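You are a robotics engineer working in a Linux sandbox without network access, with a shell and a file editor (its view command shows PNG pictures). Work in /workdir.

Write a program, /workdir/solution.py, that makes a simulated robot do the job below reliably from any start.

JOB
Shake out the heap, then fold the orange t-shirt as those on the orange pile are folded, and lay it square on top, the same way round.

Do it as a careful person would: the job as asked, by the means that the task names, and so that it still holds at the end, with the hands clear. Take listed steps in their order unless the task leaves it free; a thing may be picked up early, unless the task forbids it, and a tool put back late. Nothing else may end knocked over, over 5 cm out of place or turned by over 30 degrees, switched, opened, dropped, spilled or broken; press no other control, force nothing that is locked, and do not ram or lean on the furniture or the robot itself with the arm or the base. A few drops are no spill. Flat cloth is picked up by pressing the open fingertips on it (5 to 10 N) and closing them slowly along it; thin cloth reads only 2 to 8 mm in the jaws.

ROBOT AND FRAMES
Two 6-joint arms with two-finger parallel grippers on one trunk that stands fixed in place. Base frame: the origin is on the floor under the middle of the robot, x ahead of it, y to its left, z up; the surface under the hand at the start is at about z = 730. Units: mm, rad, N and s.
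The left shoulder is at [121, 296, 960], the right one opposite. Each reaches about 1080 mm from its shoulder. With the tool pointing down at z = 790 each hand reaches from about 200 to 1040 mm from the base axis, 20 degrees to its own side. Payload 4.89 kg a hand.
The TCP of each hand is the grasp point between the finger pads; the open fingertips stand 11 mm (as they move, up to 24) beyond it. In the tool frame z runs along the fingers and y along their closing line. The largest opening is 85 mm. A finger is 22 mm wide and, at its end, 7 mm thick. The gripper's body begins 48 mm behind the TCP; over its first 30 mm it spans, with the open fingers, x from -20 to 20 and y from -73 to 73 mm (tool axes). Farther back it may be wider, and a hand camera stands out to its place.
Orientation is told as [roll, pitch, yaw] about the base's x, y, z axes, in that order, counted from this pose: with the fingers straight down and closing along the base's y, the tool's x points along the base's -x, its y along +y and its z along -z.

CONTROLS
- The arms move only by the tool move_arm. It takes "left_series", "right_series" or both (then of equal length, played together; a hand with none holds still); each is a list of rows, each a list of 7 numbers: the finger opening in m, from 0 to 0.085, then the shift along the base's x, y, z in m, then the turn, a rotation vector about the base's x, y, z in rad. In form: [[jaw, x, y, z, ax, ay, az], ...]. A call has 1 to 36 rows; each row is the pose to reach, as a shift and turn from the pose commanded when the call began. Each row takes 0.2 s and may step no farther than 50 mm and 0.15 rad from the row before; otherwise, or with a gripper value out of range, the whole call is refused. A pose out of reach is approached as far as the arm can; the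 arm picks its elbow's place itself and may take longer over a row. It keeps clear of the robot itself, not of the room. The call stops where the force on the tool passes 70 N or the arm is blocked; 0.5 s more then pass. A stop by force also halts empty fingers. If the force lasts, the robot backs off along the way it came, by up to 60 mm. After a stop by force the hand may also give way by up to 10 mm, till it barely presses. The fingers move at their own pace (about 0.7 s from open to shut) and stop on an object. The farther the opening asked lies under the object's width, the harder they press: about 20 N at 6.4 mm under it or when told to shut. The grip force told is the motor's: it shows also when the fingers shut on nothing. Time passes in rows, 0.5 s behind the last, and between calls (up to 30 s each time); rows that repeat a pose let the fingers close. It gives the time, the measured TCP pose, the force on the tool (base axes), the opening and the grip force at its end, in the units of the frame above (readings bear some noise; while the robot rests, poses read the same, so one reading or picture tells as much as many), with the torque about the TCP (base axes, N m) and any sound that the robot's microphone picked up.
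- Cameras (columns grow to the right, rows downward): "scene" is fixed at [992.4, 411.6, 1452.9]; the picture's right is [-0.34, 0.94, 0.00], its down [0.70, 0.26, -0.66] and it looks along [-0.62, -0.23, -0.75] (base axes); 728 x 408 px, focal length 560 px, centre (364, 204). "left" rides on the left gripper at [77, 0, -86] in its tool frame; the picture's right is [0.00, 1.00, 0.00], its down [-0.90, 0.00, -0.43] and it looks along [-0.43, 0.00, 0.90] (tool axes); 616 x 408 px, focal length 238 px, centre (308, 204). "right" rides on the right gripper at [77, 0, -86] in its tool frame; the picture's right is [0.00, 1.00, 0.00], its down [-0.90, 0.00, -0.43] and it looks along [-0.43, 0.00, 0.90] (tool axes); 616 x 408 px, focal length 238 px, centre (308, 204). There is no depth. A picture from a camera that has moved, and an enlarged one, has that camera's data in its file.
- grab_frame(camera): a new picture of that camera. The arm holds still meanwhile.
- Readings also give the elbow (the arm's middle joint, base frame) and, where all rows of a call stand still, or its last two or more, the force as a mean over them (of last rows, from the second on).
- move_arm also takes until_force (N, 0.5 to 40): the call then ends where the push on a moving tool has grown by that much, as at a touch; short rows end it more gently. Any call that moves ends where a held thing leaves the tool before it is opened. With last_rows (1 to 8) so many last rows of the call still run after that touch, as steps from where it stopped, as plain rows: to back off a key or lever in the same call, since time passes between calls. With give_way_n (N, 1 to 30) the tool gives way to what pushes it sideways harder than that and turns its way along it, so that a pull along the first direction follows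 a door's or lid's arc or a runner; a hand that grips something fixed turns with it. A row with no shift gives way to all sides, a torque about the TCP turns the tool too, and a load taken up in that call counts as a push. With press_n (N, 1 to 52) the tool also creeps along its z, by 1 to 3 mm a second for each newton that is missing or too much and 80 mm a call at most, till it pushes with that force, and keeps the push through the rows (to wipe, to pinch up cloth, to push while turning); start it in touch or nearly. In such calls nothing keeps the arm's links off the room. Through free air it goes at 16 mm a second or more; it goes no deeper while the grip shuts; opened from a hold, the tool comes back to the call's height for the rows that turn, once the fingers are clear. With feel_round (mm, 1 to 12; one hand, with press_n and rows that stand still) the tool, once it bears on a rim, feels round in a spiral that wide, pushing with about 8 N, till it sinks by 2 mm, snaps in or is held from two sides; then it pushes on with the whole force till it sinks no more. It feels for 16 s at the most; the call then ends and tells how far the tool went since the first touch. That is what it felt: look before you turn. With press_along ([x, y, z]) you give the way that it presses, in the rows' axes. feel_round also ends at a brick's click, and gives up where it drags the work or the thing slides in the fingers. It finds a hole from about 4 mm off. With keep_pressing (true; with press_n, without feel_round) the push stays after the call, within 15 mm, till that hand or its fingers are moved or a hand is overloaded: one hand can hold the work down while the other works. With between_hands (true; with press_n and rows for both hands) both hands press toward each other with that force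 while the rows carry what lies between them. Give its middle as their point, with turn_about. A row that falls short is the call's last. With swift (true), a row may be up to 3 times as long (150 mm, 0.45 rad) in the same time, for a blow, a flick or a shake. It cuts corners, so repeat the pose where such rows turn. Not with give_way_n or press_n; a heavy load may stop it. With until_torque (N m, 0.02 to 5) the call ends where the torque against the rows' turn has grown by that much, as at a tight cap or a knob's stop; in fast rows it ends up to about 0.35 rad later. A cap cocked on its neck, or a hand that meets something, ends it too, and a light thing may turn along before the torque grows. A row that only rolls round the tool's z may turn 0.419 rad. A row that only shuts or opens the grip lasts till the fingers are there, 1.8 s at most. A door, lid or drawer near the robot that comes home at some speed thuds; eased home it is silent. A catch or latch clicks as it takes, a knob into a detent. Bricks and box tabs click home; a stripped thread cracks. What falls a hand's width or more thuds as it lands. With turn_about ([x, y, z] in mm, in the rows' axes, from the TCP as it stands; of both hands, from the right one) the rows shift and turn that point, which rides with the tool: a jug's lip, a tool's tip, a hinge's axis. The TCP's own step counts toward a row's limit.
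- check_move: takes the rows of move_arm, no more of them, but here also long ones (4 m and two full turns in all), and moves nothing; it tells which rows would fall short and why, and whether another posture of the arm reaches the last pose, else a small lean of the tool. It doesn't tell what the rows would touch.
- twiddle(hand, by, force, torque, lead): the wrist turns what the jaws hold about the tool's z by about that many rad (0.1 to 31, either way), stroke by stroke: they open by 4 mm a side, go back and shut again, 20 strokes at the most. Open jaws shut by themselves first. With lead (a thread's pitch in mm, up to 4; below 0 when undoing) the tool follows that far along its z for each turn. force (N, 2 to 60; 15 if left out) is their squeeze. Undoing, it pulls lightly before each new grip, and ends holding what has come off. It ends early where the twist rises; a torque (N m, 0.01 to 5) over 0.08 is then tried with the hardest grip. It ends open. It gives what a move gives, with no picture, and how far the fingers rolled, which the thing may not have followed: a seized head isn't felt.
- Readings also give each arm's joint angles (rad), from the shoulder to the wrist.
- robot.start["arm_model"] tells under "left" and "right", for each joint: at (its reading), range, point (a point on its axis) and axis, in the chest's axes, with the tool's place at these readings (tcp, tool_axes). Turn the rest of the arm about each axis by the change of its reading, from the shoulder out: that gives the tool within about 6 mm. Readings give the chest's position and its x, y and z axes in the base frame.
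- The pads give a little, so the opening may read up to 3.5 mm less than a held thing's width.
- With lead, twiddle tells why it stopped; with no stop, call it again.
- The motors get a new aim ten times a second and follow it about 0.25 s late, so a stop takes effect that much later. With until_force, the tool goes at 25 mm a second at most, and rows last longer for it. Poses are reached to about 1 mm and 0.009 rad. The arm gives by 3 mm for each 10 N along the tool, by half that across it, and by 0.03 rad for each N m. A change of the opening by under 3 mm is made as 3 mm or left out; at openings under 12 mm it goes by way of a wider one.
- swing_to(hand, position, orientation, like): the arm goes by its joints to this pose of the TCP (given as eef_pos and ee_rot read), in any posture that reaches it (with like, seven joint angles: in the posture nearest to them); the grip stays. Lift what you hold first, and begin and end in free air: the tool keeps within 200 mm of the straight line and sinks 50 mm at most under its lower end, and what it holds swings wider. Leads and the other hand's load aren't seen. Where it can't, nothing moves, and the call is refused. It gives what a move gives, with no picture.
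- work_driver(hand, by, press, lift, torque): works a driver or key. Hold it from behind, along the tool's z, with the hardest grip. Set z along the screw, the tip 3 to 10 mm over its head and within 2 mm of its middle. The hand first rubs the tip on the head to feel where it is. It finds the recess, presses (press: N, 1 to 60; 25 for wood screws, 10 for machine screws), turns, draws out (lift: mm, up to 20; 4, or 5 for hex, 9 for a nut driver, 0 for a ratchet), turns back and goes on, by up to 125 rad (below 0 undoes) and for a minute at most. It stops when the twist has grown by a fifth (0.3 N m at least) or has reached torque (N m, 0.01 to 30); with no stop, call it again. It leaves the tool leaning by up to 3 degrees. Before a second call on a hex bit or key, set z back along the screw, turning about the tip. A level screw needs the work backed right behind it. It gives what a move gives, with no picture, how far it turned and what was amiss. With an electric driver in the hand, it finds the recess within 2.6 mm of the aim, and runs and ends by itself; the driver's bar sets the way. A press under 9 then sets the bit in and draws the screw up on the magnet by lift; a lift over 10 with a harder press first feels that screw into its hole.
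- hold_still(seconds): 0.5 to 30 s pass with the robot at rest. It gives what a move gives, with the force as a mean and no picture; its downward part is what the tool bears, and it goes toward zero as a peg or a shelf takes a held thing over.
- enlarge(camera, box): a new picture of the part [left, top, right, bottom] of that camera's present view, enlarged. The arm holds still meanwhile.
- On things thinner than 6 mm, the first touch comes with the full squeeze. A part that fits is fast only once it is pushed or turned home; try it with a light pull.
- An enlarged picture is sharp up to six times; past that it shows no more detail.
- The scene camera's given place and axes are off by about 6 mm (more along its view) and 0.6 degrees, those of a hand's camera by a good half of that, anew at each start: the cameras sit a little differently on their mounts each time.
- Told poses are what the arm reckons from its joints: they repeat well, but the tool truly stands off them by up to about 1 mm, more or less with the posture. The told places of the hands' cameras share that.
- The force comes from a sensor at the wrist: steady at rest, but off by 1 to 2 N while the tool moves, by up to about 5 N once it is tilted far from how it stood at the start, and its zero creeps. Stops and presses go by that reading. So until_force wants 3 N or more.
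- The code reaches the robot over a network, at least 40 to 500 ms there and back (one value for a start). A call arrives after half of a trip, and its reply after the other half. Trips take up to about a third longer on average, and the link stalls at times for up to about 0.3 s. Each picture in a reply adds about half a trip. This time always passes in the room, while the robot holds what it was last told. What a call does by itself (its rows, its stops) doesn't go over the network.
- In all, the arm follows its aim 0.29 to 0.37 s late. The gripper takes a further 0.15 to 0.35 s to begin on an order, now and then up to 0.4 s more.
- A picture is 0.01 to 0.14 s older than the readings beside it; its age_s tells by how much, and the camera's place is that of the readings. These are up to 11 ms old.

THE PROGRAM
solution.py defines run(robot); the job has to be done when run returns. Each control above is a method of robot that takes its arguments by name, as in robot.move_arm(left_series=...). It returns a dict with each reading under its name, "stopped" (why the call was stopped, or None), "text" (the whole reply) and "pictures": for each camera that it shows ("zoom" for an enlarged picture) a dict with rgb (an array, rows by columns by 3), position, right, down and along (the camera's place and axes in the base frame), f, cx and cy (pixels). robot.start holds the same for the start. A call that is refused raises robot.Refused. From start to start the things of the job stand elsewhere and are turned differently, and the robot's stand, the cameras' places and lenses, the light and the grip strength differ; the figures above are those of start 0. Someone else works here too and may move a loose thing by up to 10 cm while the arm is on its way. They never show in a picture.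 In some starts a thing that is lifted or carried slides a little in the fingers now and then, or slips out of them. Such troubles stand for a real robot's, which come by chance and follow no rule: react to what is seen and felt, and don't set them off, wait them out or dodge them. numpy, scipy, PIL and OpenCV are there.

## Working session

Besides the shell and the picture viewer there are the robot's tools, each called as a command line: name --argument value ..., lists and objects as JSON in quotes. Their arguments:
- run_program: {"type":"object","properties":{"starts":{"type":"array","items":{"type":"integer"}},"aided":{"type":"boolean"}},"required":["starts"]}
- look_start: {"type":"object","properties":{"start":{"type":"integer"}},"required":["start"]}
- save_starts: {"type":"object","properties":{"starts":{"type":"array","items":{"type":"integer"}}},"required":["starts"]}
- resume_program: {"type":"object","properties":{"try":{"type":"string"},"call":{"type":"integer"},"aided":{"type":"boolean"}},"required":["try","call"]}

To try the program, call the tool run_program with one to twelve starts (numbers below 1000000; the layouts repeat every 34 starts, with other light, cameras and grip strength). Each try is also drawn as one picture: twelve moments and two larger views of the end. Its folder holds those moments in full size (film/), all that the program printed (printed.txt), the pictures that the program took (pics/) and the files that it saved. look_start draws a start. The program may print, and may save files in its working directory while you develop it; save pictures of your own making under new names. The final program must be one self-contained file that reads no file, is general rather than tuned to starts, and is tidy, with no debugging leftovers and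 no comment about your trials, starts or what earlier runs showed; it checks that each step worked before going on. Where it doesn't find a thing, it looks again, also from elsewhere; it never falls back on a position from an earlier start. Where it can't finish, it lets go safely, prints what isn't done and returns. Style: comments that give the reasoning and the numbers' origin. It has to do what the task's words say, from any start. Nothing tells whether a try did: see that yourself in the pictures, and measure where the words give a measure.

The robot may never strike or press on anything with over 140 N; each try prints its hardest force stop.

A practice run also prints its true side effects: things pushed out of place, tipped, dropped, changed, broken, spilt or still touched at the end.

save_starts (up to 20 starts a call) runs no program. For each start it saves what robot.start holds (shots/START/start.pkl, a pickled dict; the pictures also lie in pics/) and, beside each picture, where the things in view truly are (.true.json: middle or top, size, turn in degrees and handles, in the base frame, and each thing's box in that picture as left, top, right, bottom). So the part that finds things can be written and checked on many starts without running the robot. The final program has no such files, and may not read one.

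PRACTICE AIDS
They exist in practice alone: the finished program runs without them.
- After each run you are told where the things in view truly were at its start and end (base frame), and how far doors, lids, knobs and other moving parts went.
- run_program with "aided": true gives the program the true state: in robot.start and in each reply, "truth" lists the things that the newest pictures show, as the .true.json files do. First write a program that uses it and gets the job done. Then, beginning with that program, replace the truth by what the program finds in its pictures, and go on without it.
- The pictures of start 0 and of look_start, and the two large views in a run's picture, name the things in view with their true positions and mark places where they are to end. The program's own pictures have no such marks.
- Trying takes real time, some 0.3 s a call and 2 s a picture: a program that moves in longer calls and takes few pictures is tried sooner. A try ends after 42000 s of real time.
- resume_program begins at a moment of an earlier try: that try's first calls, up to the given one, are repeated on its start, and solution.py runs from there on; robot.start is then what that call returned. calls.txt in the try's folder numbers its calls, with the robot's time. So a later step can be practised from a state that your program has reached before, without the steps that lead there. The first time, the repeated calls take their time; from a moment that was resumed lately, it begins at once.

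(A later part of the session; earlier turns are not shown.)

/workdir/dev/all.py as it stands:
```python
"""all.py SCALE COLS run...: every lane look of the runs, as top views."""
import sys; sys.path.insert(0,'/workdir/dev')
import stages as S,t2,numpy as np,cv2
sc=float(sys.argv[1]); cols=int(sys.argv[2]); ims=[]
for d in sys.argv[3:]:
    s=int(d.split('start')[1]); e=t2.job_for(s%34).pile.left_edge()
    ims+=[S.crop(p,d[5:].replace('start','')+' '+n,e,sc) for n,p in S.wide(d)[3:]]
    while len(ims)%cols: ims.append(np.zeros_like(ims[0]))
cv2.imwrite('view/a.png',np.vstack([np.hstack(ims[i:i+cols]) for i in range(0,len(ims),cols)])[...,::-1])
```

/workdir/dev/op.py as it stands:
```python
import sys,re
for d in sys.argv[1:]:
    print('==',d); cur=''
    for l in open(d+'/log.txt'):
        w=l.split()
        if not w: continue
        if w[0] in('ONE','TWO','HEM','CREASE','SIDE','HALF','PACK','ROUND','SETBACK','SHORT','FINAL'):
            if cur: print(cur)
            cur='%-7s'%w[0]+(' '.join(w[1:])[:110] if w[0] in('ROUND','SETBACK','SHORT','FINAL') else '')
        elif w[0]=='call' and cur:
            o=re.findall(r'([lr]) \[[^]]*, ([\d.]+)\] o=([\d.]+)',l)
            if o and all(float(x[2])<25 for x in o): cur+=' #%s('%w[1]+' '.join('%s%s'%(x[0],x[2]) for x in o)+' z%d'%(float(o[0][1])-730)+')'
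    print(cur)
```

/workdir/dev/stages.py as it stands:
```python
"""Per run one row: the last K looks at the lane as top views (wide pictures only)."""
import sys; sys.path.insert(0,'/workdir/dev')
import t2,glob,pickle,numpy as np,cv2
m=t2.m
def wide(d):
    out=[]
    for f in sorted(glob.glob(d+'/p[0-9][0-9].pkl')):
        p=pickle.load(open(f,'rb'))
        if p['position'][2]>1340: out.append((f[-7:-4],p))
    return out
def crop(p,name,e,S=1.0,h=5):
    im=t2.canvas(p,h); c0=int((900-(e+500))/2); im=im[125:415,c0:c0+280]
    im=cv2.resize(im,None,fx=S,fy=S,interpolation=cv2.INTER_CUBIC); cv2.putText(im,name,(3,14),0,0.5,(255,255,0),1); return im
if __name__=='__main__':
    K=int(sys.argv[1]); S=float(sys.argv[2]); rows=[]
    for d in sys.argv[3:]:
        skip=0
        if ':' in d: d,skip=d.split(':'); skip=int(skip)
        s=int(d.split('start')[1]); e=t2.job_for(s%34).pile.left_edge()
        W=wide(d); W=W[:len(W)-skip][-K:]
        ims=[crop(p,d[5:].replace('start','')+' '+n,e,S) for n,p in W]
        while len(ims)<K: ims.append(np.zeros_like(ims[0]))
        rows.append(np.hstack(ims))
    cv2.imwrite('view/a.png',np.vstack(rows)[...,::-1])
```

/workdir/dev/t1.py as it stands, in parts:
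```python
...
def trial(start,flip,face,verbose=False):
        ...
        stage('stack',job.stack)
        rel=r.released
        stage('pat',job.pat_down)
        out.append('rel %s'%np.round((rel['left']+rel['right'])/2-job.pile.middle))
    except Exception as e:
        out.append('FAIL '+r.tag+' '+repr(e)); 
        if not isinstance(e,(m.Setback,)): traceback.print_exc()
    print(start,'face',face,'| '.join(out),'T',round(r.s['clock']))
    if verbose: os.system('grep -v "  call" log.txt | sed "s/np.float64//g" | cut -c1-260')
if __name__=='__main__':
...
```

View /workdir/view/f1.png

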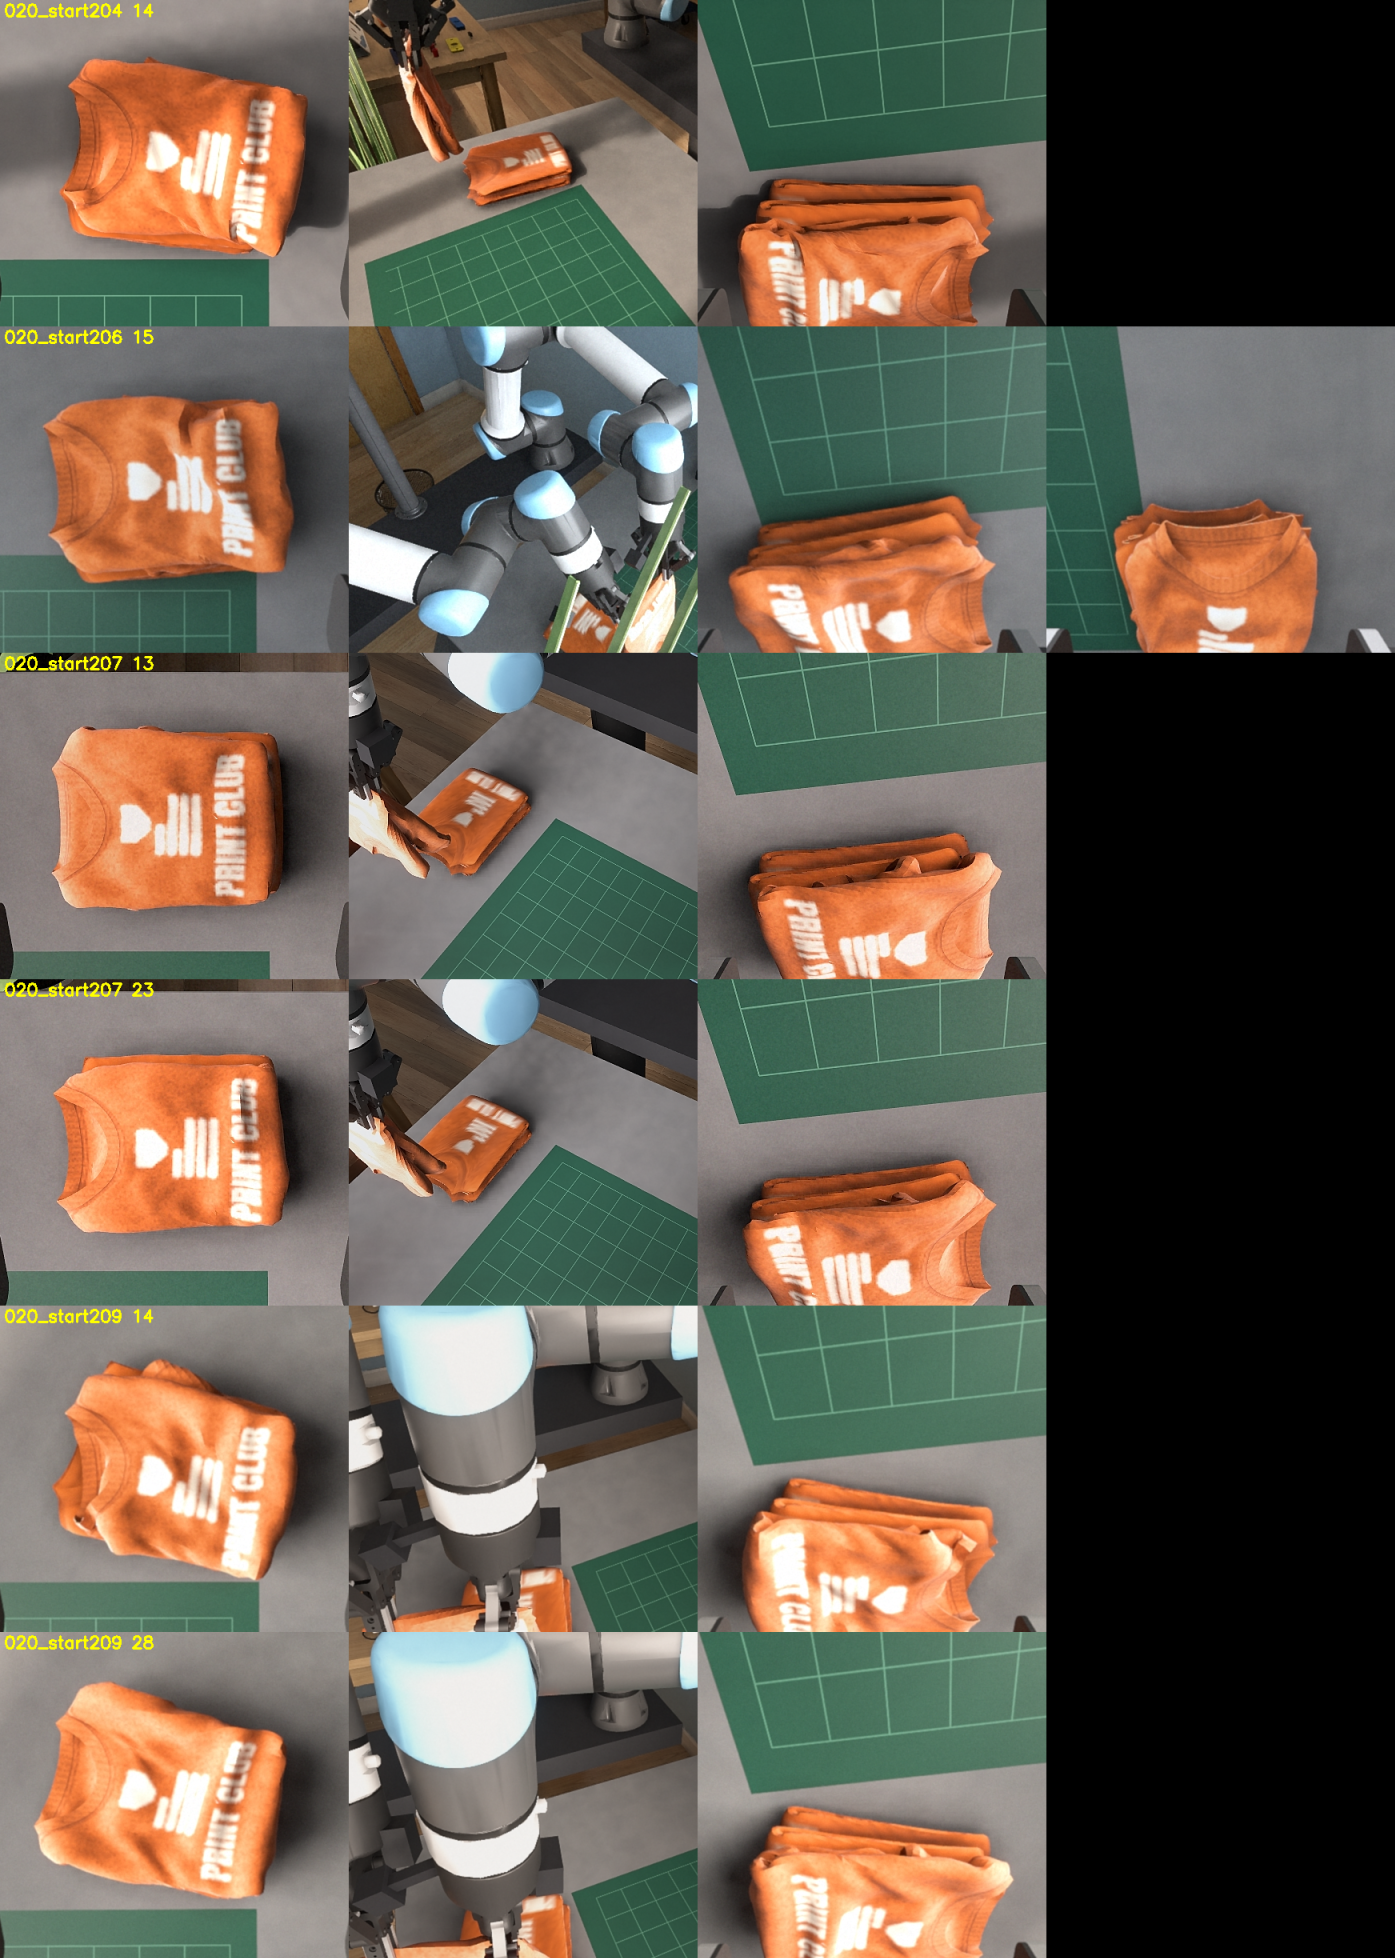

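View /workdir/view/f2.png

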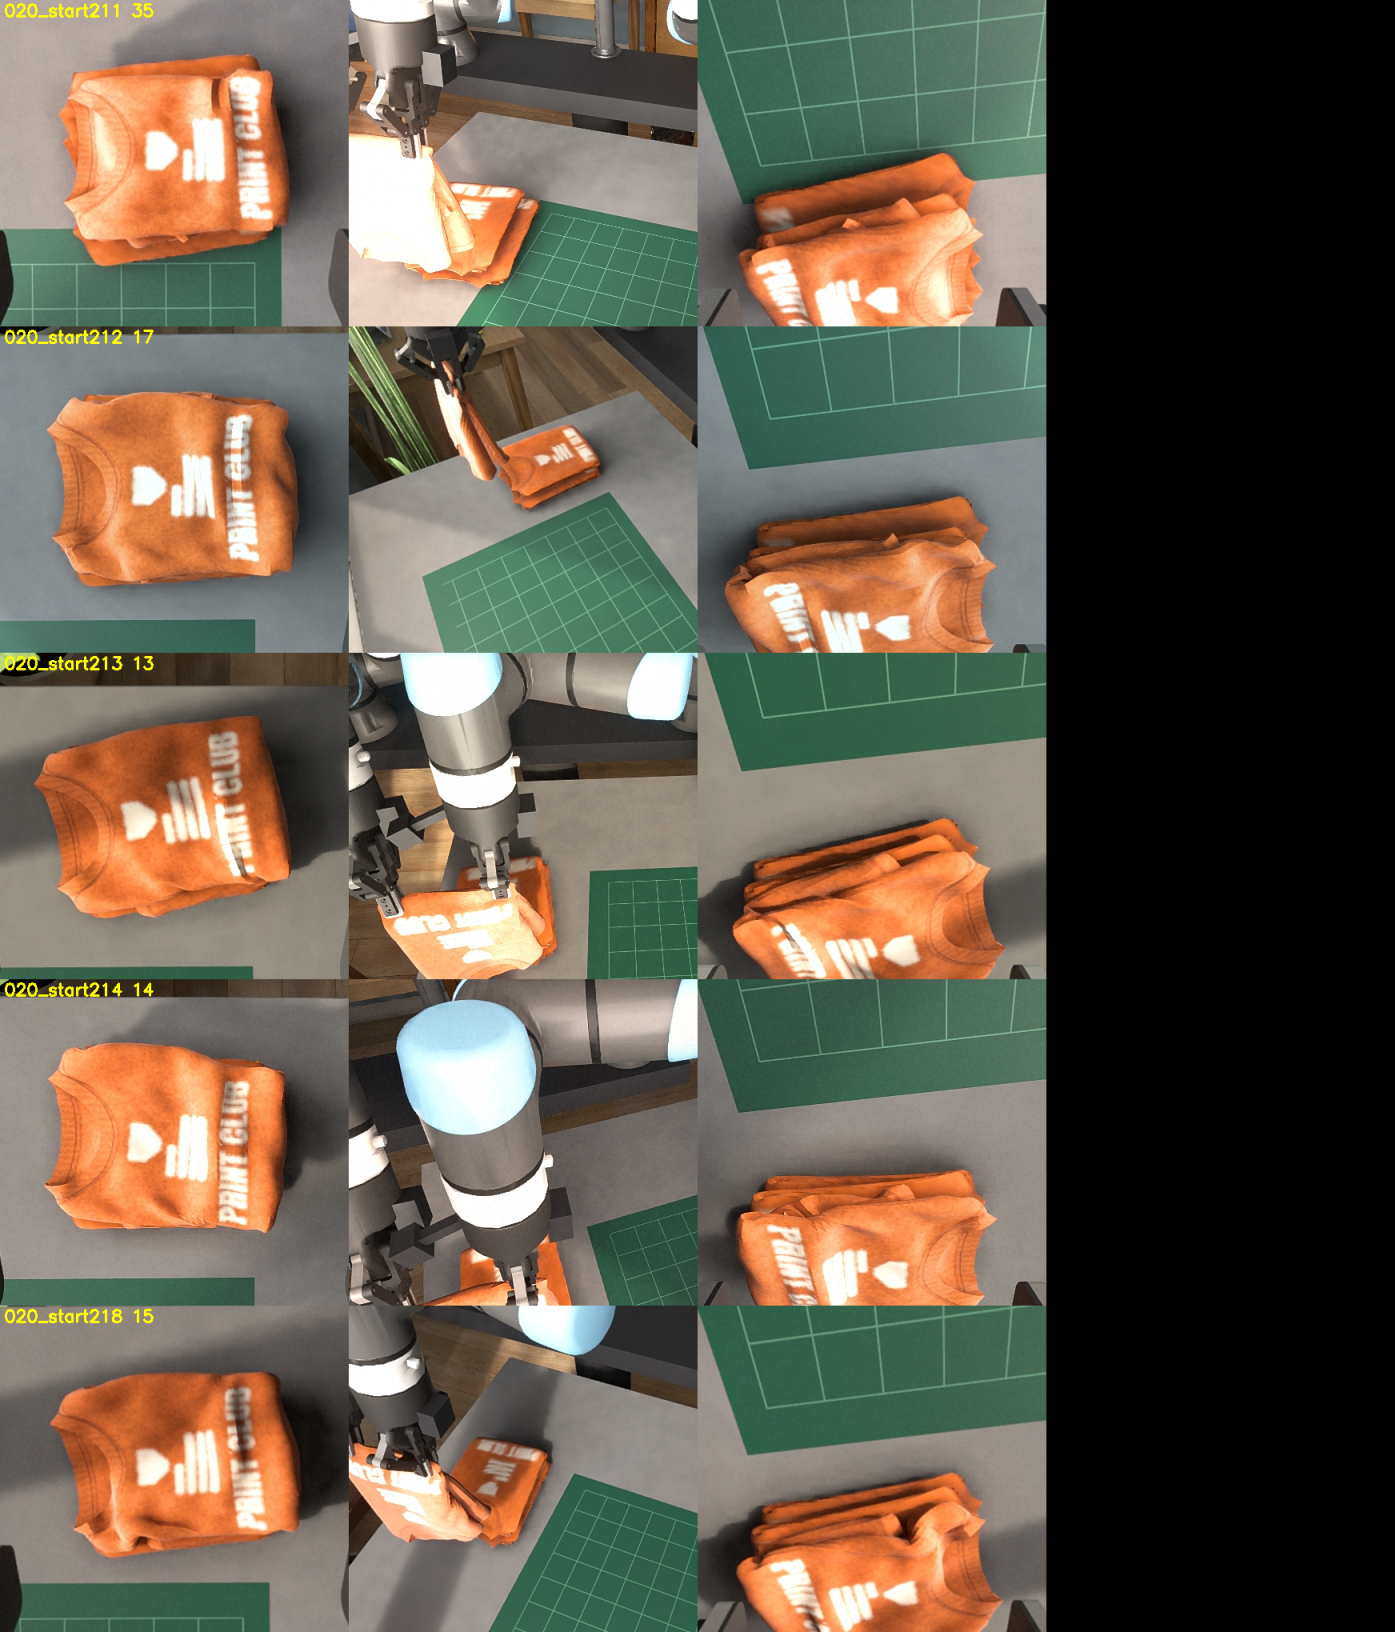

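View /workdir/view/f3.png

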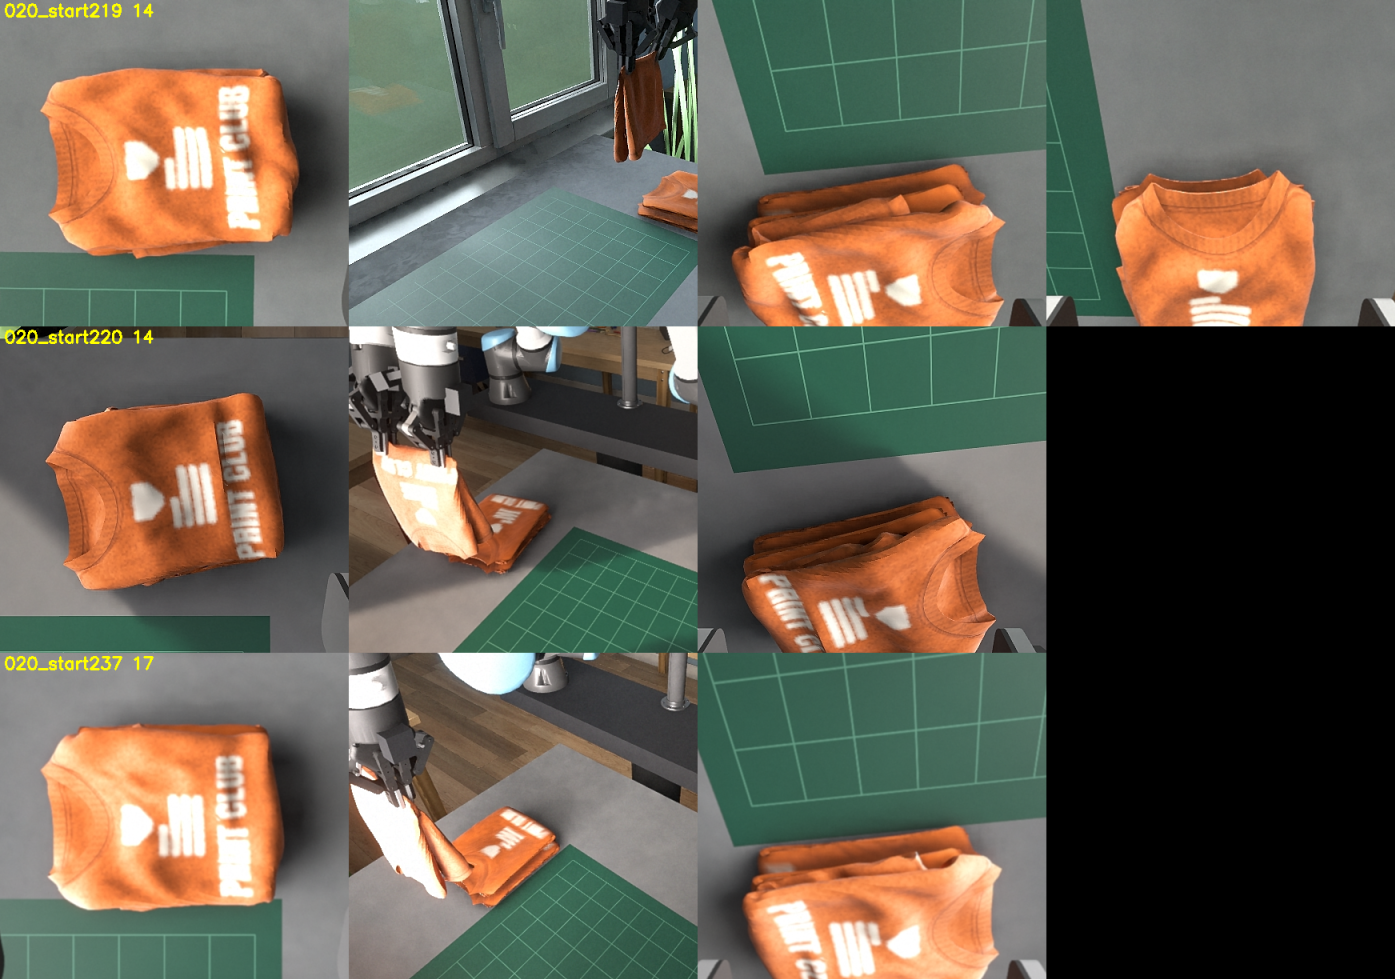

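```bash
cd /workdir; python3 dev/op.py runs/020_start{211,219,209,212,237} | cut -c1-230
```

```text
== runs/020_start211
ONE     #15(l4.3 z5) #16(l4.0 z11)
ONE     #21(l3.6 z5) #22(l3.6 z12)
TWO     #27(l4.3 r3.1 z4) #28(l4.0 r3.1 z383) #29(r3.1 z381) #30(l4.0 r3.1 z372) #31(l4.0 r3.1 z11)
TWO     #36(l2.4 r2.9 z1) #37(l2.4 r2.4 z382) #38(r2.4 z382) #39(l2.4 r2.4 z372) #40(l2.4 r2.4 z11)
HEM     #45(l3.1 r3.1 z2) #46(l3.1 r3.1 z461) #47(l3.1 r3.1 z12)
HEM     #52(l2.9 r3.1 z1) #53(l2.4 r2.9 z459) #54(l2.4 r2.9 z10)
CREASE  #59(l3.6 r4.0 z1) #60(l3.6 r3.6 z351) #61(l3.6 r3.6 z10)
SIDE    #66(r3.1 l2.4 z2) #67(l2.4 r3.1 z9)
ROUND  the first fold is not straight
ONE    
SHORT  left [563.1, 103.9, 740.0] [563.5, 104.9, 763.3] [0.0, -0.1, 959.9]; chest axes: [[1.0, -0.0001, 0.0001], [0.0
SETBACKstopped in row 8 (left hand): the force on the tool passed its limit at 94 N (the readings are from after the 
ONE     #79(l3.1 z3) #80(l3.1 z13)
TWO     #85(l3.6 r3.1 z2) #86(l3.1 r2.9 z383) #87(r2.9 z380) #88(l3.1 r2.9 z373) #89(l3.1 r2.9 z11)
TWO     #94(l4.0 r3.1 z5) #95(l3.6 r3.1 z383) #96(r3.1 z381) #97(l3.6 r3.1 z372) #98(l3.6 r3.1 z11)
HEM     #103(l3.1 r3.1 z1) #104(l3.1 r3.1 z460) #105(l3.1 r3.1 z11)
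HEM     #110(l3.1 r4.0 z2) #111(l3.1 r3.6 z460) #112(l3.1 r3.6 z10)
HEM     #117(l2.9 r4.0 z1) #118(l2.9 r3.6 z459) #119(l2.9 r3.6 z10)
ONE     #124(l3.1 z1) #125(l3.1 z12)
TWO     #130(l3.1 r2.9 z1) #131(l3.1 r2.9 z382) #132(r2.9 z381) #133(l3.1 r2.9 z373) #134(l3.1 r2.9 z11)
TWO     #139(l2.9 r3.1 z1) #140(l2.4 r2.9 z382) #141(r3.1 z382) #142(l2.4 r2.9 z371) #143(l2.4 r2.9 z10)
HEM     #148(l2.9 r0.0 z1) #150(r0.0 z15) #152(r0.0 z14)
SETBACKthe fingers shut on nothing #155(l2.9 z11)
TWO     #160(l3.1 r3.6 z1) #161(l2.9 r3.1 z382) #162(r3.1 z381) #163(l2.9 r3.1 z372) #164(l2.9 r3.1 z10)
ROUND  the shirt could not be laid flat
ONE     #170(l3.6 z3) #171(l3.6 z11)
TWO     #176(l3.6 r4.0 z1) #177(l3.1 r3.6 z383) #178(r4.0 z382) #179(l3.1 r3.6 z372) #180(l3.1 r3.6 z11)
TWO     #185(l2.9 r3.6 z1) #186(l2.4 r3.6 z383) #187(r3.6 z382) #188(l2.4 r3.6 z372) #189(l2.4 r3.6 z11)
HEM     #194(l4.3 r3.1 z2) #195(l4.3 r3.1 z459) #196(l4.3 r3.1 z10)
CREASE  #201(l4.8 r4.3 z2) #202(l4.3 r4.0 z352) #203(l4.3 r4.3 z10)
SIDE    #208(r2.9 l2.4 z2) #209(l2.9 r2.9 z10)
HALF    #214(l3.6 r3.6 z5) #215(l3.1 r3.1 z21)
PACK    #222(l7.6 r7.9 z9) #223(l6.8 r6.8 z298) #225(l7.6 r7.6 z55)
FINAL  overhang far, left, near, right [-0.6, -4.3, 7.4, -3.0] print shift [5.3, 5.7] bulge 2.6 6392
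== runs/020_start219
ONE     #15(l3.0 z6) #16(l3.0 z11)
TWO     #21(l3.7 r1.9 z4) #22(l3.7 r1.9 z383) #23(r1.9 z380) #24(l3.7 r1.9 z373) #25(l3.7 r1.9 z11)
TWO     #30(l3.3 r2.2 z3) #31(l3.0 r2.2 z383) #32(r2.2 z381) #33(l3.3 r2.2 z373) #34(l3.0 r2.2 z11)
HEM     #39(l3.3 r1.9 z3) #40(l3.3 r1.9 z459) #41(l3.3 r1.9 z10)
CREASE  #46(l3.3 r3.7 z3) #47(l3.3 r3.3 z355) #48(l3.3 r3.7 z10)
SIDE    #53(r3.0 l2.2 z2) #54(l2.2 r3.0 z10)
HALF    #59(l1.9 r2.2 z5) #60(l1.9 r1.9 z21)
PACK    #67(l7.8 r8.1 z9) #68(l6.7 r6.7 z313) #70(l7.8 r6.7 z57)
FINAL  overhang far, left, near, right [12.4, 1.0, 12.9, 0.8] print shift [18.8, 2.6] bulge 4.8 5940
ROUND  the shirt does not lie square on the pile #86(l6.3 z50) #87(l4.4 z14)
ONE     #92(l3.0 z4) #93(l3.0 z12)
TWO     #98(l3.3 r1.9 z3) #99(l3.3 r1.5 z382) #100(r0.0 z381)
SETBACKthe shirt slipped out of the fingers #103(l3.3 z11)
TWO     #108(l4.1 r3.0 z3) #109(l3.7 r3.0 z382) #110(r3.0 z382) #111(l3.7 r3.0 z372) #112(l3.7 r3.0 z11)
HEM     #117(l3.0 r3.7 z3) #118(l3.0 r3.3 z459) #119(l3.0 r3.3 z11)
HEM     #124(l2.2 r3.7 z3) #125(l2.2 r3.3 z459) #126(l1.9 r3.3 z10)
HEM     #131(l3.0 r3.0 z2) #132(l3.0 r3.0 z458) #133(l3.0 r3.0 z10)
CREASE  #138(l7.0 r3.7 z4) #139(l5.9 r3.7 z355) #140(l4.8 r3.7 z11)
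SIDE    #145(r3.7 l2.2 z3) #146(l2.2 r3.7 z10)
SIDE    #151(l4.1 z4) #152(l4.1 z10)
ROUND  the second side stays unfolded
ONE     #160(l1.9 z4) #161(l1.9 z13)
TWO     #166(l2.2 r0.0 z3) #168(r3.7 z3) #169(l2.2 r3.3 z382) #170(r3.3 z381) #171(l2.2 r3.3 z372) #172(l2.2 r3.3 z10)
TWO     #177(l3.3 r3.3 z2) #178(l3.0 r3.3 z383) #179(r3.3 z382) #180(l3.0 r3.3 z373) #181(l3.0 r3.3 z11)
HEM     #186(l4.1 r2.2 z3) #187(l4.1 r1.9 z460) #188(l4.1 r1.9 z11)
HEM     #193(l4.1 r3.3 z3) #194(l4.1 r3.3 z460) #195(l4.1 r3.3 z11)
HEM     #200(l2.2 r2.2 z3) #201(l2.2 r2.2 z460) #202(l2.2 r2.2 z11)
ONE     #207(l3.0 z3) #208(l3.0 z12)
TWO     #213(l3.0 r3.7 z3) #214(l3.0 r3.3 z382) #215(r3.3 z381) #216(l3.0 r3.3 z371) #217(l3.0 r3.3 z10)
HEM     #222(l2.2 r2.2 z3) #223(l2.2 r2.2 z459) #224(l2.2 r2.2 z10)
HEM     #229(l2.2 r3.7 z3) #230(l2.2 r3.3 z459) #231(l2.2 r3.3 z10)
HEM     #236(l3.7 r2.2 z3) #237(l3.7 r2.2 z460) #238(l3.7 r2.2 z11)
ONE     #243(l3.3 z3) #244(l3.3 z12)
ROUND  the shirt could not be laid flat
ONE     #250(l3.7 z3) #251(l3.3 z11)
TWO     #256(l3.3 r0.0 z3) #258(r0.0 z3) #260(r4.1 z4) #261(l3.3 r3.7 z382) #262(r3.7 z381) #263(l3.3 r3.7 z372) #264(l3.3 r3.7 z10)
TWO     #269(l3.3 r3.0 z3) #270(l3.3 r2.2 z382) #271(r2.2 z382) #272(l3.3 r2.2 z372) #273(l3.3 r2.2 z10)
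HEM     #278(l3.7 r3.7 z3) #279(l3.3 r3.0 z460) #280(l3.3 r3.0 z11)
HEM     #285(l4.1 r2.2 z2) #286(l4.1 r2.2 z459) #287(l3.7 r2.2 z10)
HEM     #292(l3.0 r3.3 z3) #293(l3.0 r3.3 z459) #294(l3.0 r3.3 z9)
ONE     #299(l3.0 z3) #300(l3.0 z13)
TWO     #305(l3.3 r0.0 z3) #307(r2.2 z3) #308(l3.0 r2.2 z382) #309(r2.2 z381) #310(l3.0 r2.2 z372) #311(l3.0 r2.2 z11)
TWO     #316(l3.0 r0.0 z3) #318(r2.2 z5) #319(l3.0 r2.2 z382) #320(r2.2 z382) #321(l3.0 r2.2 z373) #322(l3.0 r2.2 z10)
HEM     #327(l3.3 r2.2 z3) #328(l3.3 r1.9 z460) #329(l3.3 r1.9 z10)
HEM     #334(l2.2 r2.2 z2) #335(l2.2 r2.2 z460) #336(l2.2 r2.2 z11)
HEM     #341(l4.1 r4.1 z2) #342(l4.1 r3.7 z459) #343(l3.7 r3.7 z11)
ROUND  the shirt could not be laid flat
ONE     #349(l3.0 z3) #350(l3.0 z13)
TWO     #355(l3.7 r3.0 z3) #356(l3.7 r2.2 z381) #357(r3.0 z380) #358(l3.7 r2.2 z371) #359(l3.7 r2.2 z10)
TWO     #364(l3.3 r1.9 z3) #365(l3.3 r1.9 z382) #366(r2.2 z383) #367(l3.3 r1.9 z372) #368(l3.3 r1.9 z10)
HEM     #373(l2.2 r3.0 z3) #374(l2.2 r3.0 z460) #375(l2.2 r3.0 z11)
HEM     #380(l3.0 r3.0 z3) #381(l3.0 r3.0 z460) #382(l3.0 r3.0 z10)
HEM     #387(l4.8 r3.0 z2) #388(l4.4 r2.2 z458) #389(l4.4 r2.2 z9)
ONE     #394(l3.3 z3) #395(l3.3 z10)
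TWO     #400(l3.3 r0.0 z3) #402(r0.0 z0) #404(r1.1 z3) #405(l3.0 r0.4 z382)
SETBACKthe shirt slipped out of the fingers #408(l3.0 z11)
TWO     #413(l3.3 r2.2 z3) #414(l3.3 r2.2 z382) #415(r2.2 z381) #416(l3.3 r2.2 z371) #417(l3.3 r2.2 z10)
TWO     #422(l3.3 r3.0 z3) #423(l3.0 r2.2 z382) #424(r2.2 z382) #425(l3.0 r2.2 z372) #426(l3.0 r2.2 z10)
HEM     #431(l3.7 r2.2 z2) #432(l3.7 r2.2 z459) #433(l3.7 r2.2 z10)
HEM     #438(l3.7 r2.2 z3) #439(l3.7 r2.2 z457) #440(l3.7 r2.2 z9)
ROUND  the shirt could not be laid flat
SETBACKTraceback (most recent call last):
== runs/020_start209
ONE     #15(l2.5 z6) #16(l2.5 z11)
TWO     #21(l4.0 r2.5 z5) #22(l4.0 r2.2 z381) #23(r2.2 z381) #24(l4.0 r2.2 z371) #25(l4.0 r2.2 z9)
TWO     #30(l3.2 r2.9 z3) #31(l3.2 r2.9 z382) #32(r2.9 z381) #33(l3.2 r2.9 z372) #34(l3.2 r2.9 z10)
HEM     #39(l2.9 r3.6 z3) #40(l2.9 r3.6 z458) #41(l2.9 r3.6 z9)
CREASE  #46(l4.0 r4.0 z3) #47(l3.6 r4.0 z353) #48(l3.6 r4.0 z10)
SIDE    #53(r2.5 l2.5 z3) #54(l2.2 r2.5 z10)
HALF    #59(l2.9 r2.2 z6) #60(l2.5 r2.2 z22)
PACK    #67(l6.8 r5.8 z10) #68(l6.5 r4.7 z309) #70(l6.5 r5.0 z56)
FINAL  overhang far, left, near, right [3.0, 5.0, 13.7, 10.9] print shift [4.0, 10.4] bulge 15.5 6168
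ROUND  the shirt does not lie square on the pile #84(l4.7 z51) #85(l4.3 z12)
ONE     #90(l3.2 z4) #91(l3.2 z12)
TWO     #96(l3.2 r2.5 z5) #97(l2.9 r2.5 z381) #98(r2.5 z381) #99(l2.9 r2.5 z371) #100(l2.9 r2.5 z9)
TWO     #105(l2.5 r2.5 z3) #106(l2.5 r2.5 z382) #107(r2.5 z381) #108(l2.5 r2.5 z372) #109(l2.5 r2.5 z10)
HEM     #114(l3.2 r2.9 z3) #115(l3.2 r2.9 z458) #116(l3.2 r2.9 z10)
CREASE  #121(l3.2 r3.2 z3) #122(l3.2 r2.9 z354)
SHORT  left [624.0, 589.0, 743.0] [245.2, 589.4, 1051.7] 1.663, 1.499, 2.613]; right_elbow: [129.2, -291.0, 1359.1]; 
SHORT  right [624.0, 196.2, 743.0] [247.7, 195.9, 1040.7] 1.663, 1.499, 2.613]; right_elbow: [129.2, -291.0, 1359.1]; #123(l3.2 r2.9 z322)
ROUND  an arm fell short of its aim #126(l3.2 z14)
TWO     #131(l3.2 r2.9 z4) #132(l3.2 r2.9 z381) #133(r2.9 z381) #134(l3.2 r2.9 z371) #135(l3.2 r2.9 z9)
TWO     #140(l3.2 r3.2 z5) #141(l3.2 r3.2 z382) #142(r3.2 z381) #143(l3.2 r3.2 z372) #144(l3.2 r3.2 z11)
HEM     #149(l3.2 r2.5 z2) #150(l3.2 r2.5 z460) #151(l3.2 r2.5 z9)
CREASE  #156(l4.0 r4.0 z3) #157(l4.0 r3.6 z351) #158(l4.0 r3.6 z9)
SIDE    #163(r2.5 l2.2 z3) #164(l2.2 r2.5 z9)
HALF    #169(l2.2 r2.9 z5) #170(l1.4 r2.9 z21)
PACK    #177(l6.1 r5.8 z13) #178(l5.8 r5.0 z310) #180(l5.8 r5.8 z57)
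FINAL  overhang far, left, near, right [13.0, 3.4, 4.8, 2.2] print shift [23.7, 3.2] bulge 5.6 5688
== runs/020_start212
ONE     #15(l2.4 z5) #16(l2.4 z12)
TWO     #21(l3.1 r2.4 z3) #22(l3.1 r2.4 z383) #23(r2.4 z383) #24(l3.1 r2.4 z372) #25(l3.1 r2.4 z10)
TWO     #30(l2.4 r2.4 z3) #31(l2.4 r2.4 z383) #32(r2.4 z381) #33(l2.4 r2.4 z373) #34(l2.4 r2.4 z11)
HEM     #39(l2.9 r0.0 z2) #41(r0.0 z9) #43(r0.0 z11)
SETBACKthe fingers shut on nothing #46(l2.9 z12)
TWO     #51(l3.6 r1.7 z2) #52(l3.1 r1.7 z382) #53(r1.7 z381) #54(l3.1 r1.7 z372) #55(l3.1 r1.7 z10)
TWO     #60(l2.9 r1.9 z2) #61(l2.9 r1.9 z383) #62(r1.9 z383) #63(l2.9 r1.9 z372) #64(l2.9 r1.9 z11)
HEM     #69(l2.4 r2.4 z2) #70(l2.4 r2.4 z458) #71(l2.4 r2.4 z10)
CREASE  #76(l2.9 r3.1 z2) #77(l2.9 r3.1 z356) #78(l2.9 r3.1 z11)
SIDE    #83(r2.4 l2.4 z2) #84(l2.4 r2.4 z11)
HALF    #89(l2.4 r1.7 z6) #90(l2.4 r1.7 z21)
PACK    #97(l6.7 r6.7 z8) #98(l6.5 r6.0 z318) #100(l6.5 r6.0 z57)
FINAL  overhang far, left, near, right [7.0, -3.0, 13.0, -1.0] print shift [14.9, 2.8] bulge 4.0 5184
== runs/020_start237
ONE     #15(l3.1 z5) #16(l2.8 z12)
TWO     #21(l3.9 r2.8 z4) #22(l3.6 r2.5 z382) #23(r2.5 z382) #24(l3.6 r2.5 z371) #25(l3.6 r2.5 z10)
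TWO     #30(l3.1 r2.8 z4) #31(l3.1 r2.8 z383) #32(r2.8 z381) #33(l3.1 r2.8 z372) #34(l3.1 r2.8 z11)
TWO     #39(l2.8 r0.0 z3) #41(r0.0 z17) #43(r0.0 z11)
SETBACKthe fingers shut on nothing #46(l2.8 z13)
TWO     #51(l3.1 r2.8 z3) #52(l3.1 r2.8 z382) #53(r2.8 z381) #54(l3.1 r2.8 z372) #55(l3.1 r2.8 z11)
TWO     #60(l3.1 r2.8 z4) #61(l2.8 r2.5 z383) #62(r2.8 z382) #63(l2.8 r2.5 z373) #64(l2.8 r2.5 z11)
HEM     #69(l3.1 r2.5 z2) #70(l3.1 r2.5 z459) #71(l3.1 r2.5 z11)
CREASE  #76(l3.1 r3.1 z2) #77(l3.1 r3.1 z353) #78(l3.1 r3.1 z11)
SIDE    #83(r2.5 l2.0 z2) #84(l2.0 r2.5 z11)
HALF    #89(l2.5 r2.5 z4) #90(l2.5 r2.5 z22)
PACK    #97(l6.4 r5.9 z10) #98(l5.6 r5.6 z305) #100(l5.9 r5.9 z56)
FINAL  overhang far, left, near, right [15.0, -0.1, 1.1, -3.0] print shift [21.2, 17.7] bulge 3.9 6304
```

```bash
cd /workdir; python3 dev/all.py 0.8 8 runs/020_start211; cp view/a.png view/g1.png;  python3 dev/all.py 0.7 9 runs/020_start219; cp view/a.png view/g2.png; python3 -c "
import cv2
for f in 'g1','g2': print(cv2.imread('view/%s.png'%f).shape)"
```

```text
(928, 1792, 3)
(1218, 1764, 3)
```

View /workdir/view/g2.png

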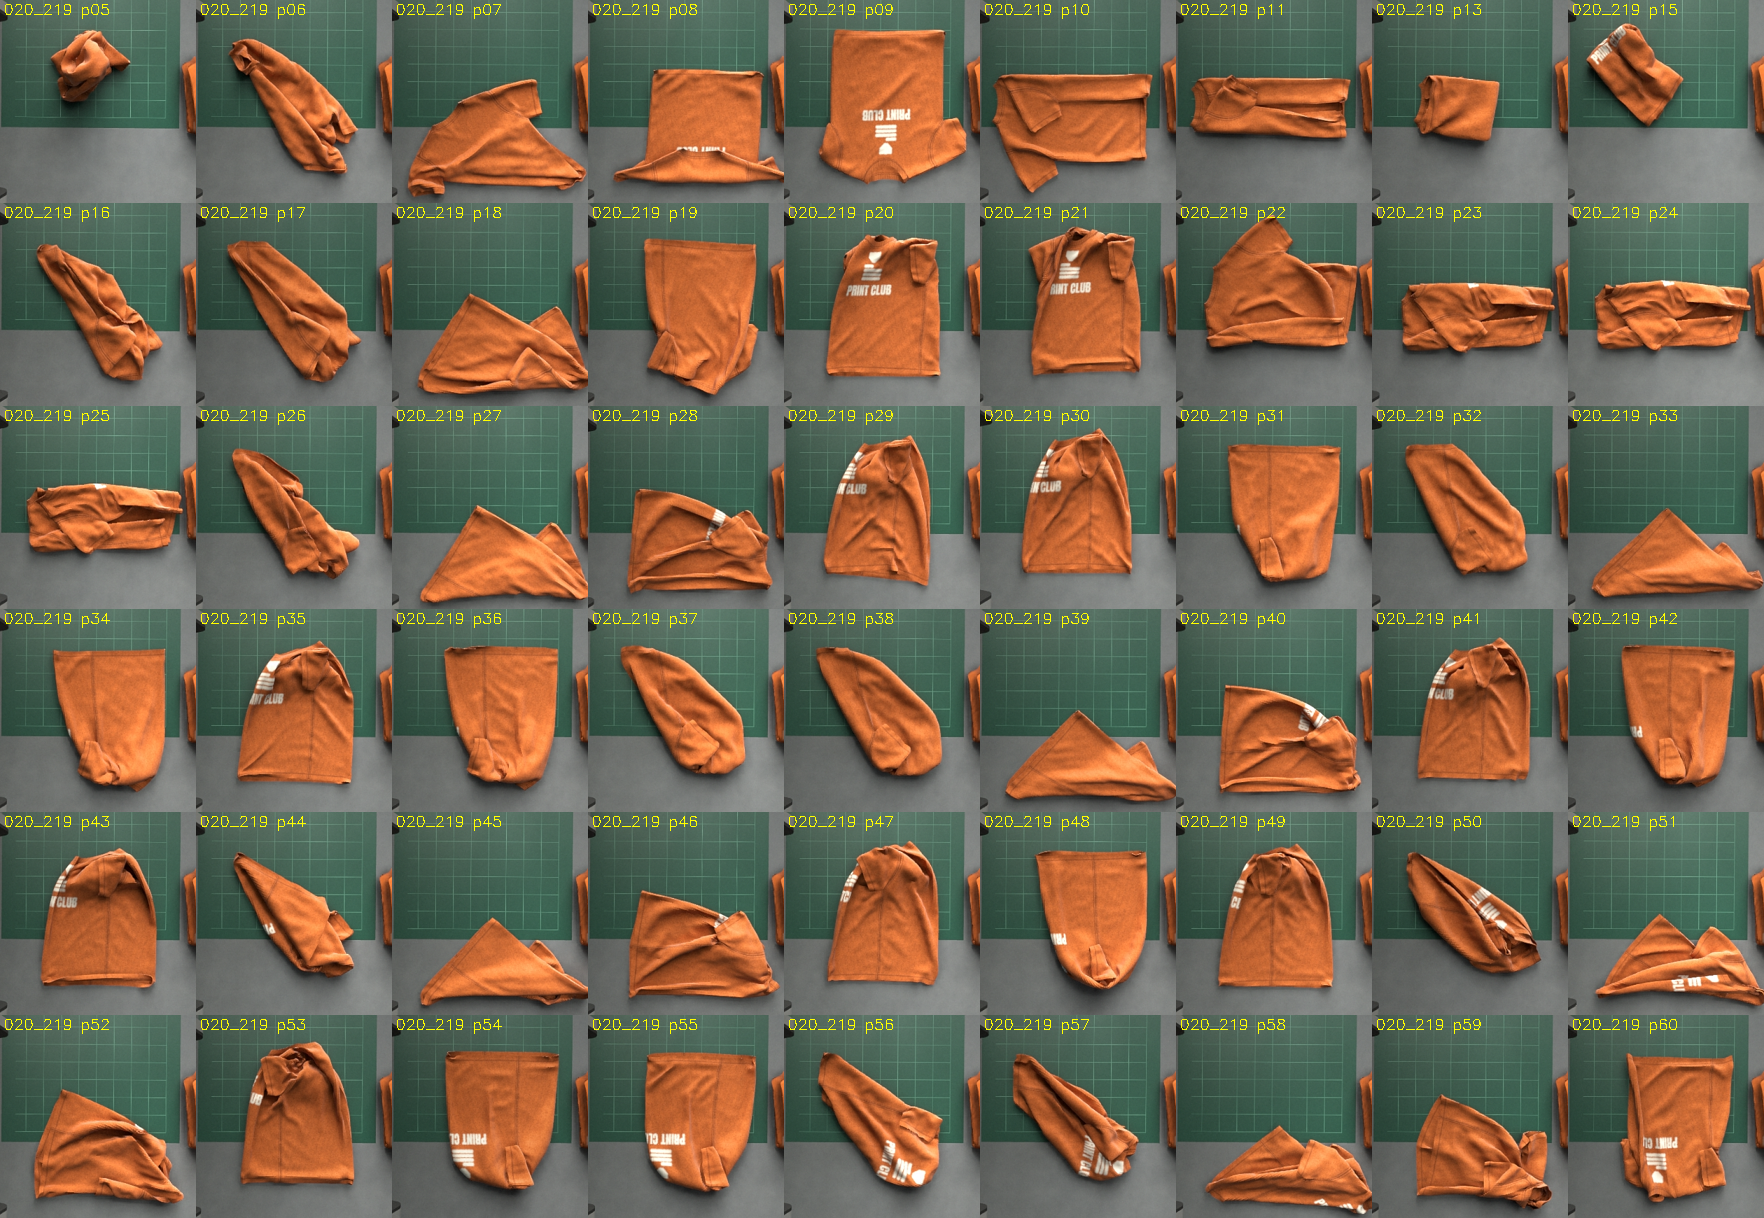

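```bash
cd /workdir; grep -E "^(picture|hem|HEM|ONE|TWO|CREASE|side|SIDE|ROUND|look)" runs/020_start219/log.txt | sed 's/np.float64//g; s/{.*//' | awk '/^picture/{printf "\n%s %s:", $1,$2; next} {printf " | %s", $0}' | cut -c1-250
```

```text
picture 1:
picture 2:
picture 3:
picture 4:
picture 5: | look: area 26420.0 print 0 wall 672.7 | ONE 
picture 6: | look: area 67208.0 print 0 wall 672.7 | TWO [728.0, 556.0] [358.0, 236.0]
picture 7: | look: area 100556.0 print 0 wall 672.7 | TWO [620.0, 258.0] [296.0, 610.0]
picture 8: | look: area 110224.0 print 484 wall 672.7 | hem [634.0, 166.0] [646.0, 474.0] collar [316.6, 273.6] misfit 6.6 length 326.7 False | HEM False
picture 9: | look: area 143488.0 print 5284 wall 672.7 | hem [756.0, 206.0] [762.0, 518.0] collar [324.7, 370.1] misfit 2.4 length 434.4 True | CREASE 
picture 10: | look: area 113892.0 print 0 wall 672.7 | side: length 453.1 crease -2.1 0.8 out hem 82.6 out sleeve 168.4 | SIDE 
picture 11: | look: area 71616.0 print 0 wall 672.7 | side: length 452.0 crease -4.3 1.5 out hem 1.1 out sleeve -6.3
picture 12:
picture 13: | look: area 36044.0 print 0 wall 672.7
picture 14: | ROUND the shirt does not lie square on the pile
picture 15: | look: area 39956.0 print 232 wall 672.7 | ONE 
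picture 16: | look: area 62700.0 print 0 wall 672.7 | TWO [726.0, 550.0] [346.0, 262.0]
picture 17: | look: area 75608.0 print 0 wall 672.7 | TWO [730.0, 570.0] [344.0, 280.0]
picture 18: | look: area 96484.0 print 0 wall 672.7 | hem [588.0, 444.0] [324.0, 590.0] collar [227.8, 356.3] misfit 15.1 length 279.1 False | HEM False
picture 19: | look: area 119904.0 print 0 wall 672.7 | hem [728.0, 186.0] [744.0, 500.0] collar [323.0, 390.1] misfit 7.6 length 415.7 False | HEM True
picture 20: | look: area 115600.0 print 5100 wall 672.7 | hem [358.0, 536.0] [356.0, 224.0] collar [759.7, 359.0] misfit 6.3 length 403.2 True | HEM False
picture 21: | look: area 117328.0 print 5116 wall 672.7 | hem [358.0, 512.0] [370.0, 212.0] collar [775.6, 342.6] misfit 4.9 length 412.0 True | CREASE 
picture 22: | look: area 114472.0 print 0 wall 672.7 | side: length 429.3 crease -13.2 3.6 out hem 66.4 out sleeve 198.4 | SIDE 
picture 23: | look: area 74616.0 print 0 wall 672.7 | side: length 432.9 crease -9.9 3.6 out hem 3.6 out sleeve 23.0 | SIDE 
picture 24: | look: area 74684.0 print 0 wall 672.7 | side: length 438.1 crease -8.4 3.2 out hem 2.1 out sleeve 20.3 | ROUND the second side stays unfolded
picture 25: | look: area 74828.0 print 4 wall 672.7 | ONE 
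picture 26: | look: area 62208.0 print 0 wall 672.7 | TWO [726.0, 550.0] [366.0, 256.0]
picture 27: | look: area 82192.0 print 0 wall 672.7 | TWO [562.0, 424.0] [306.0, 102.0]
picture 28: | look: area 95716.0 print 284 wall 672.7 | hem [606.0, 526.0] [318.0, 544.0] collar [440.4, 148.8] misfit 10.4 length 386.8 False | HEM False
picture 29: | look: area 100484.0 print 1204 wall 672.7 | hem [372.0, 542.0] [338.0, 256.0] collar [747.7, 383.3] misfit 18.1 length 393.0 True | HEM False
picture 30: | look: area 102644.0 print 0 wall 672.7 | hem [374.0, 536.0] [372.0, 236.0] collar [762.5, 396.2] misfit 14.8 length 389.6 False | HEM True
picture 31: | look: area 106840.0 print 0 wall 672.7 | hem [730.0, 198.0] [732.0, 516.0] collar [346.2, 322.6] misfit 8.6 length 386.3 False | ONE 
picture 32: | look: area 79996.0 print 0 wall 672.7 | TWO [730.0, 566.0] [402.0, 226.0]
picture 33: | look: area 68736.0 print 0 wall 672.7 | hem [554.0, 376.0] [342.0, 594.0] collar [217.5, 375.4] misfit 8.1 length 255.2 False | HEM False
picture 34: | look: area 106980.0 print 0 wall 672.7 | hem [734.0, 198.0] [730.0, 512.0] collar [338.4, 326.3] misfit 6.5 length 394.6 False | HEM True
picture 35: | look: area 105088.0 print 1104 wall 672.7 | hem [362.0, 542.0] [352.0, 228.0] collar [738.3, 377.6] misfit 11.6 length 381.3 False | HEM True
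picture 36: | look: area 108900.0 print 0 wall 672.7 | hem [734.0, 194.0] [728.0, 514.0] collar [344.4, 345.9] misfit 7.7 length 386.7 False | ONE  | ROUND the shirt could not be laid flat
picture 37: | look: area 75160.0 print 0 wall 672.7 | ONE 
picture 38: | look: area 78196.0 print 0 wall 672.7 | TWO [732.0, 572.0] [406.0, 222.0]
picture 39: | look: area 72792.0 print 0 wall 672.7 | TWO [556.0, 388.0] [322.0, 98.0]
picture 40: | look: area 99024.0 print 772 wall 672.7 | hem [630.0, 522.0] [326.0, 538.0] collar [454.9, 151.9] misfit 14.1 length 378.8 False | HEM False
picture 41: | look: area 104020.0 print 0 wall 672.7 | hem [368.0, 532.0] [364.0, 228.0] collar [744.0, 367.9] misfit 10.0 length 378.2 False | HEM True
picture 42: | look: area 106416.0 print 20 wall 672.7 | hem [728.0, 192.0] [740.0, 506.0] collar [358.3, 364.5] misfit 11.4 length 376.0 False | HEM True
picture 43: | look: area 106084.0 print 660 wall 672.7 | hem [360.0, 542.0] [354.0, 232.0] collar [730.6, 390.3] misfit 8.7 length 373.6 False | ONE 
picture 44: | look: area 60216.0 print 4 wall 672.7 | TWO [728.0, 550.0] [404.0, 218.0]
picture 45: | look: area 64848.0 print 0 wall 672.7 | TWO [544.0, 382.0] [326.0, 94.0]
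picture 46: | look: area 98124.0 print 112 wall 672.7 | hem [624.0, 510.0] [320.0, 546.0] collar [450.1, 155.0] misfit 9.7 length 373.6 False | HEM False
picture 47: | look: area 103540.0 print 0 wall 672.7 | hem [368.0, 540.0] [358.0, 238.0] collar [752.7, 359.6] misfit 11.9 length 390.8 False | HEM True
picture 48: | look: area 102532.0 print 16 wall 672.7 | hem [734.0, 194.0] [726.0, 506.0] collar [358.4, 353.9] misfit 12.0 length 371.6 False | HEM True | ROUND the shirt could not be laid flat
picture 49: | look: area 107196.0 print 0 wall 672.7 | ONE 
picture 50: | look: area 69316.0 print 1944 wall 672.7 | TWO [726.0, 562.0] [426.0, 186.0]
picture 51: | look: area 69248.0 print 1920 wall 672.7 | TWO [554.0, 408.0] [318.0, 90.0]
picture 52: | look: area 91160.0 print 0 wall 672.7 | hem [634.0, 488.0] [332.0, 564.0] collar [394.6, 179.9] misfit 34.7 length 357.2 False | HEM False
picture 53: | look: area 105896.0 print 0 wall 672.7 | hem [368.0, 532.0] [366.0, 218.0] collar [759.7, 403.7] misfit 12.5 length 393.8 False | HEM True
picture 54: | look: area 106644.0 print 1456 wall 672.7 | hem [736.0, 194.0] [742.0, 504.0] collar [356.9, 380.0] misfit 7.3 length 383.4 True | HEM False
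picture 55: | look: area 105416.0 print 1720 wall 672.7 | hem [726.0, 186.0] [734.0, 492.0] collar [355.3, 387.5] misfit 8.7 length 377.8 True | ONE 
picture 56: | look: area 73640.0 print 4744 wall 672.7 | TWO [740.0, 550.0] [374.0, 248.0]
picture 57: | look: area 64868.0 print 3348 wall 672.7 | TWO [736.0, 558.0] [404.0, 242.0]
picture 58: | look: area 70820.0 print 0 wall 672.7 | TWO [530.0, 374.0] [300.0, 98.0]
picture 59: | look: area 85424.0 print 0 wall 672.7 | hem [618.0, 470.0] [334.0, 534.0] collar [417.6, 157.2] misfit 14.0 length 349.7 False | HEM False
picture 60: | look: area 111868.0 print 4308 wall 672.7 | hem [730.0, 196.0] [738.0, 496.0] collar [322.8, 344.9] misfit 6.1 length 411.2 True | HEM False | ROUND the shirt could not be laid flat
```

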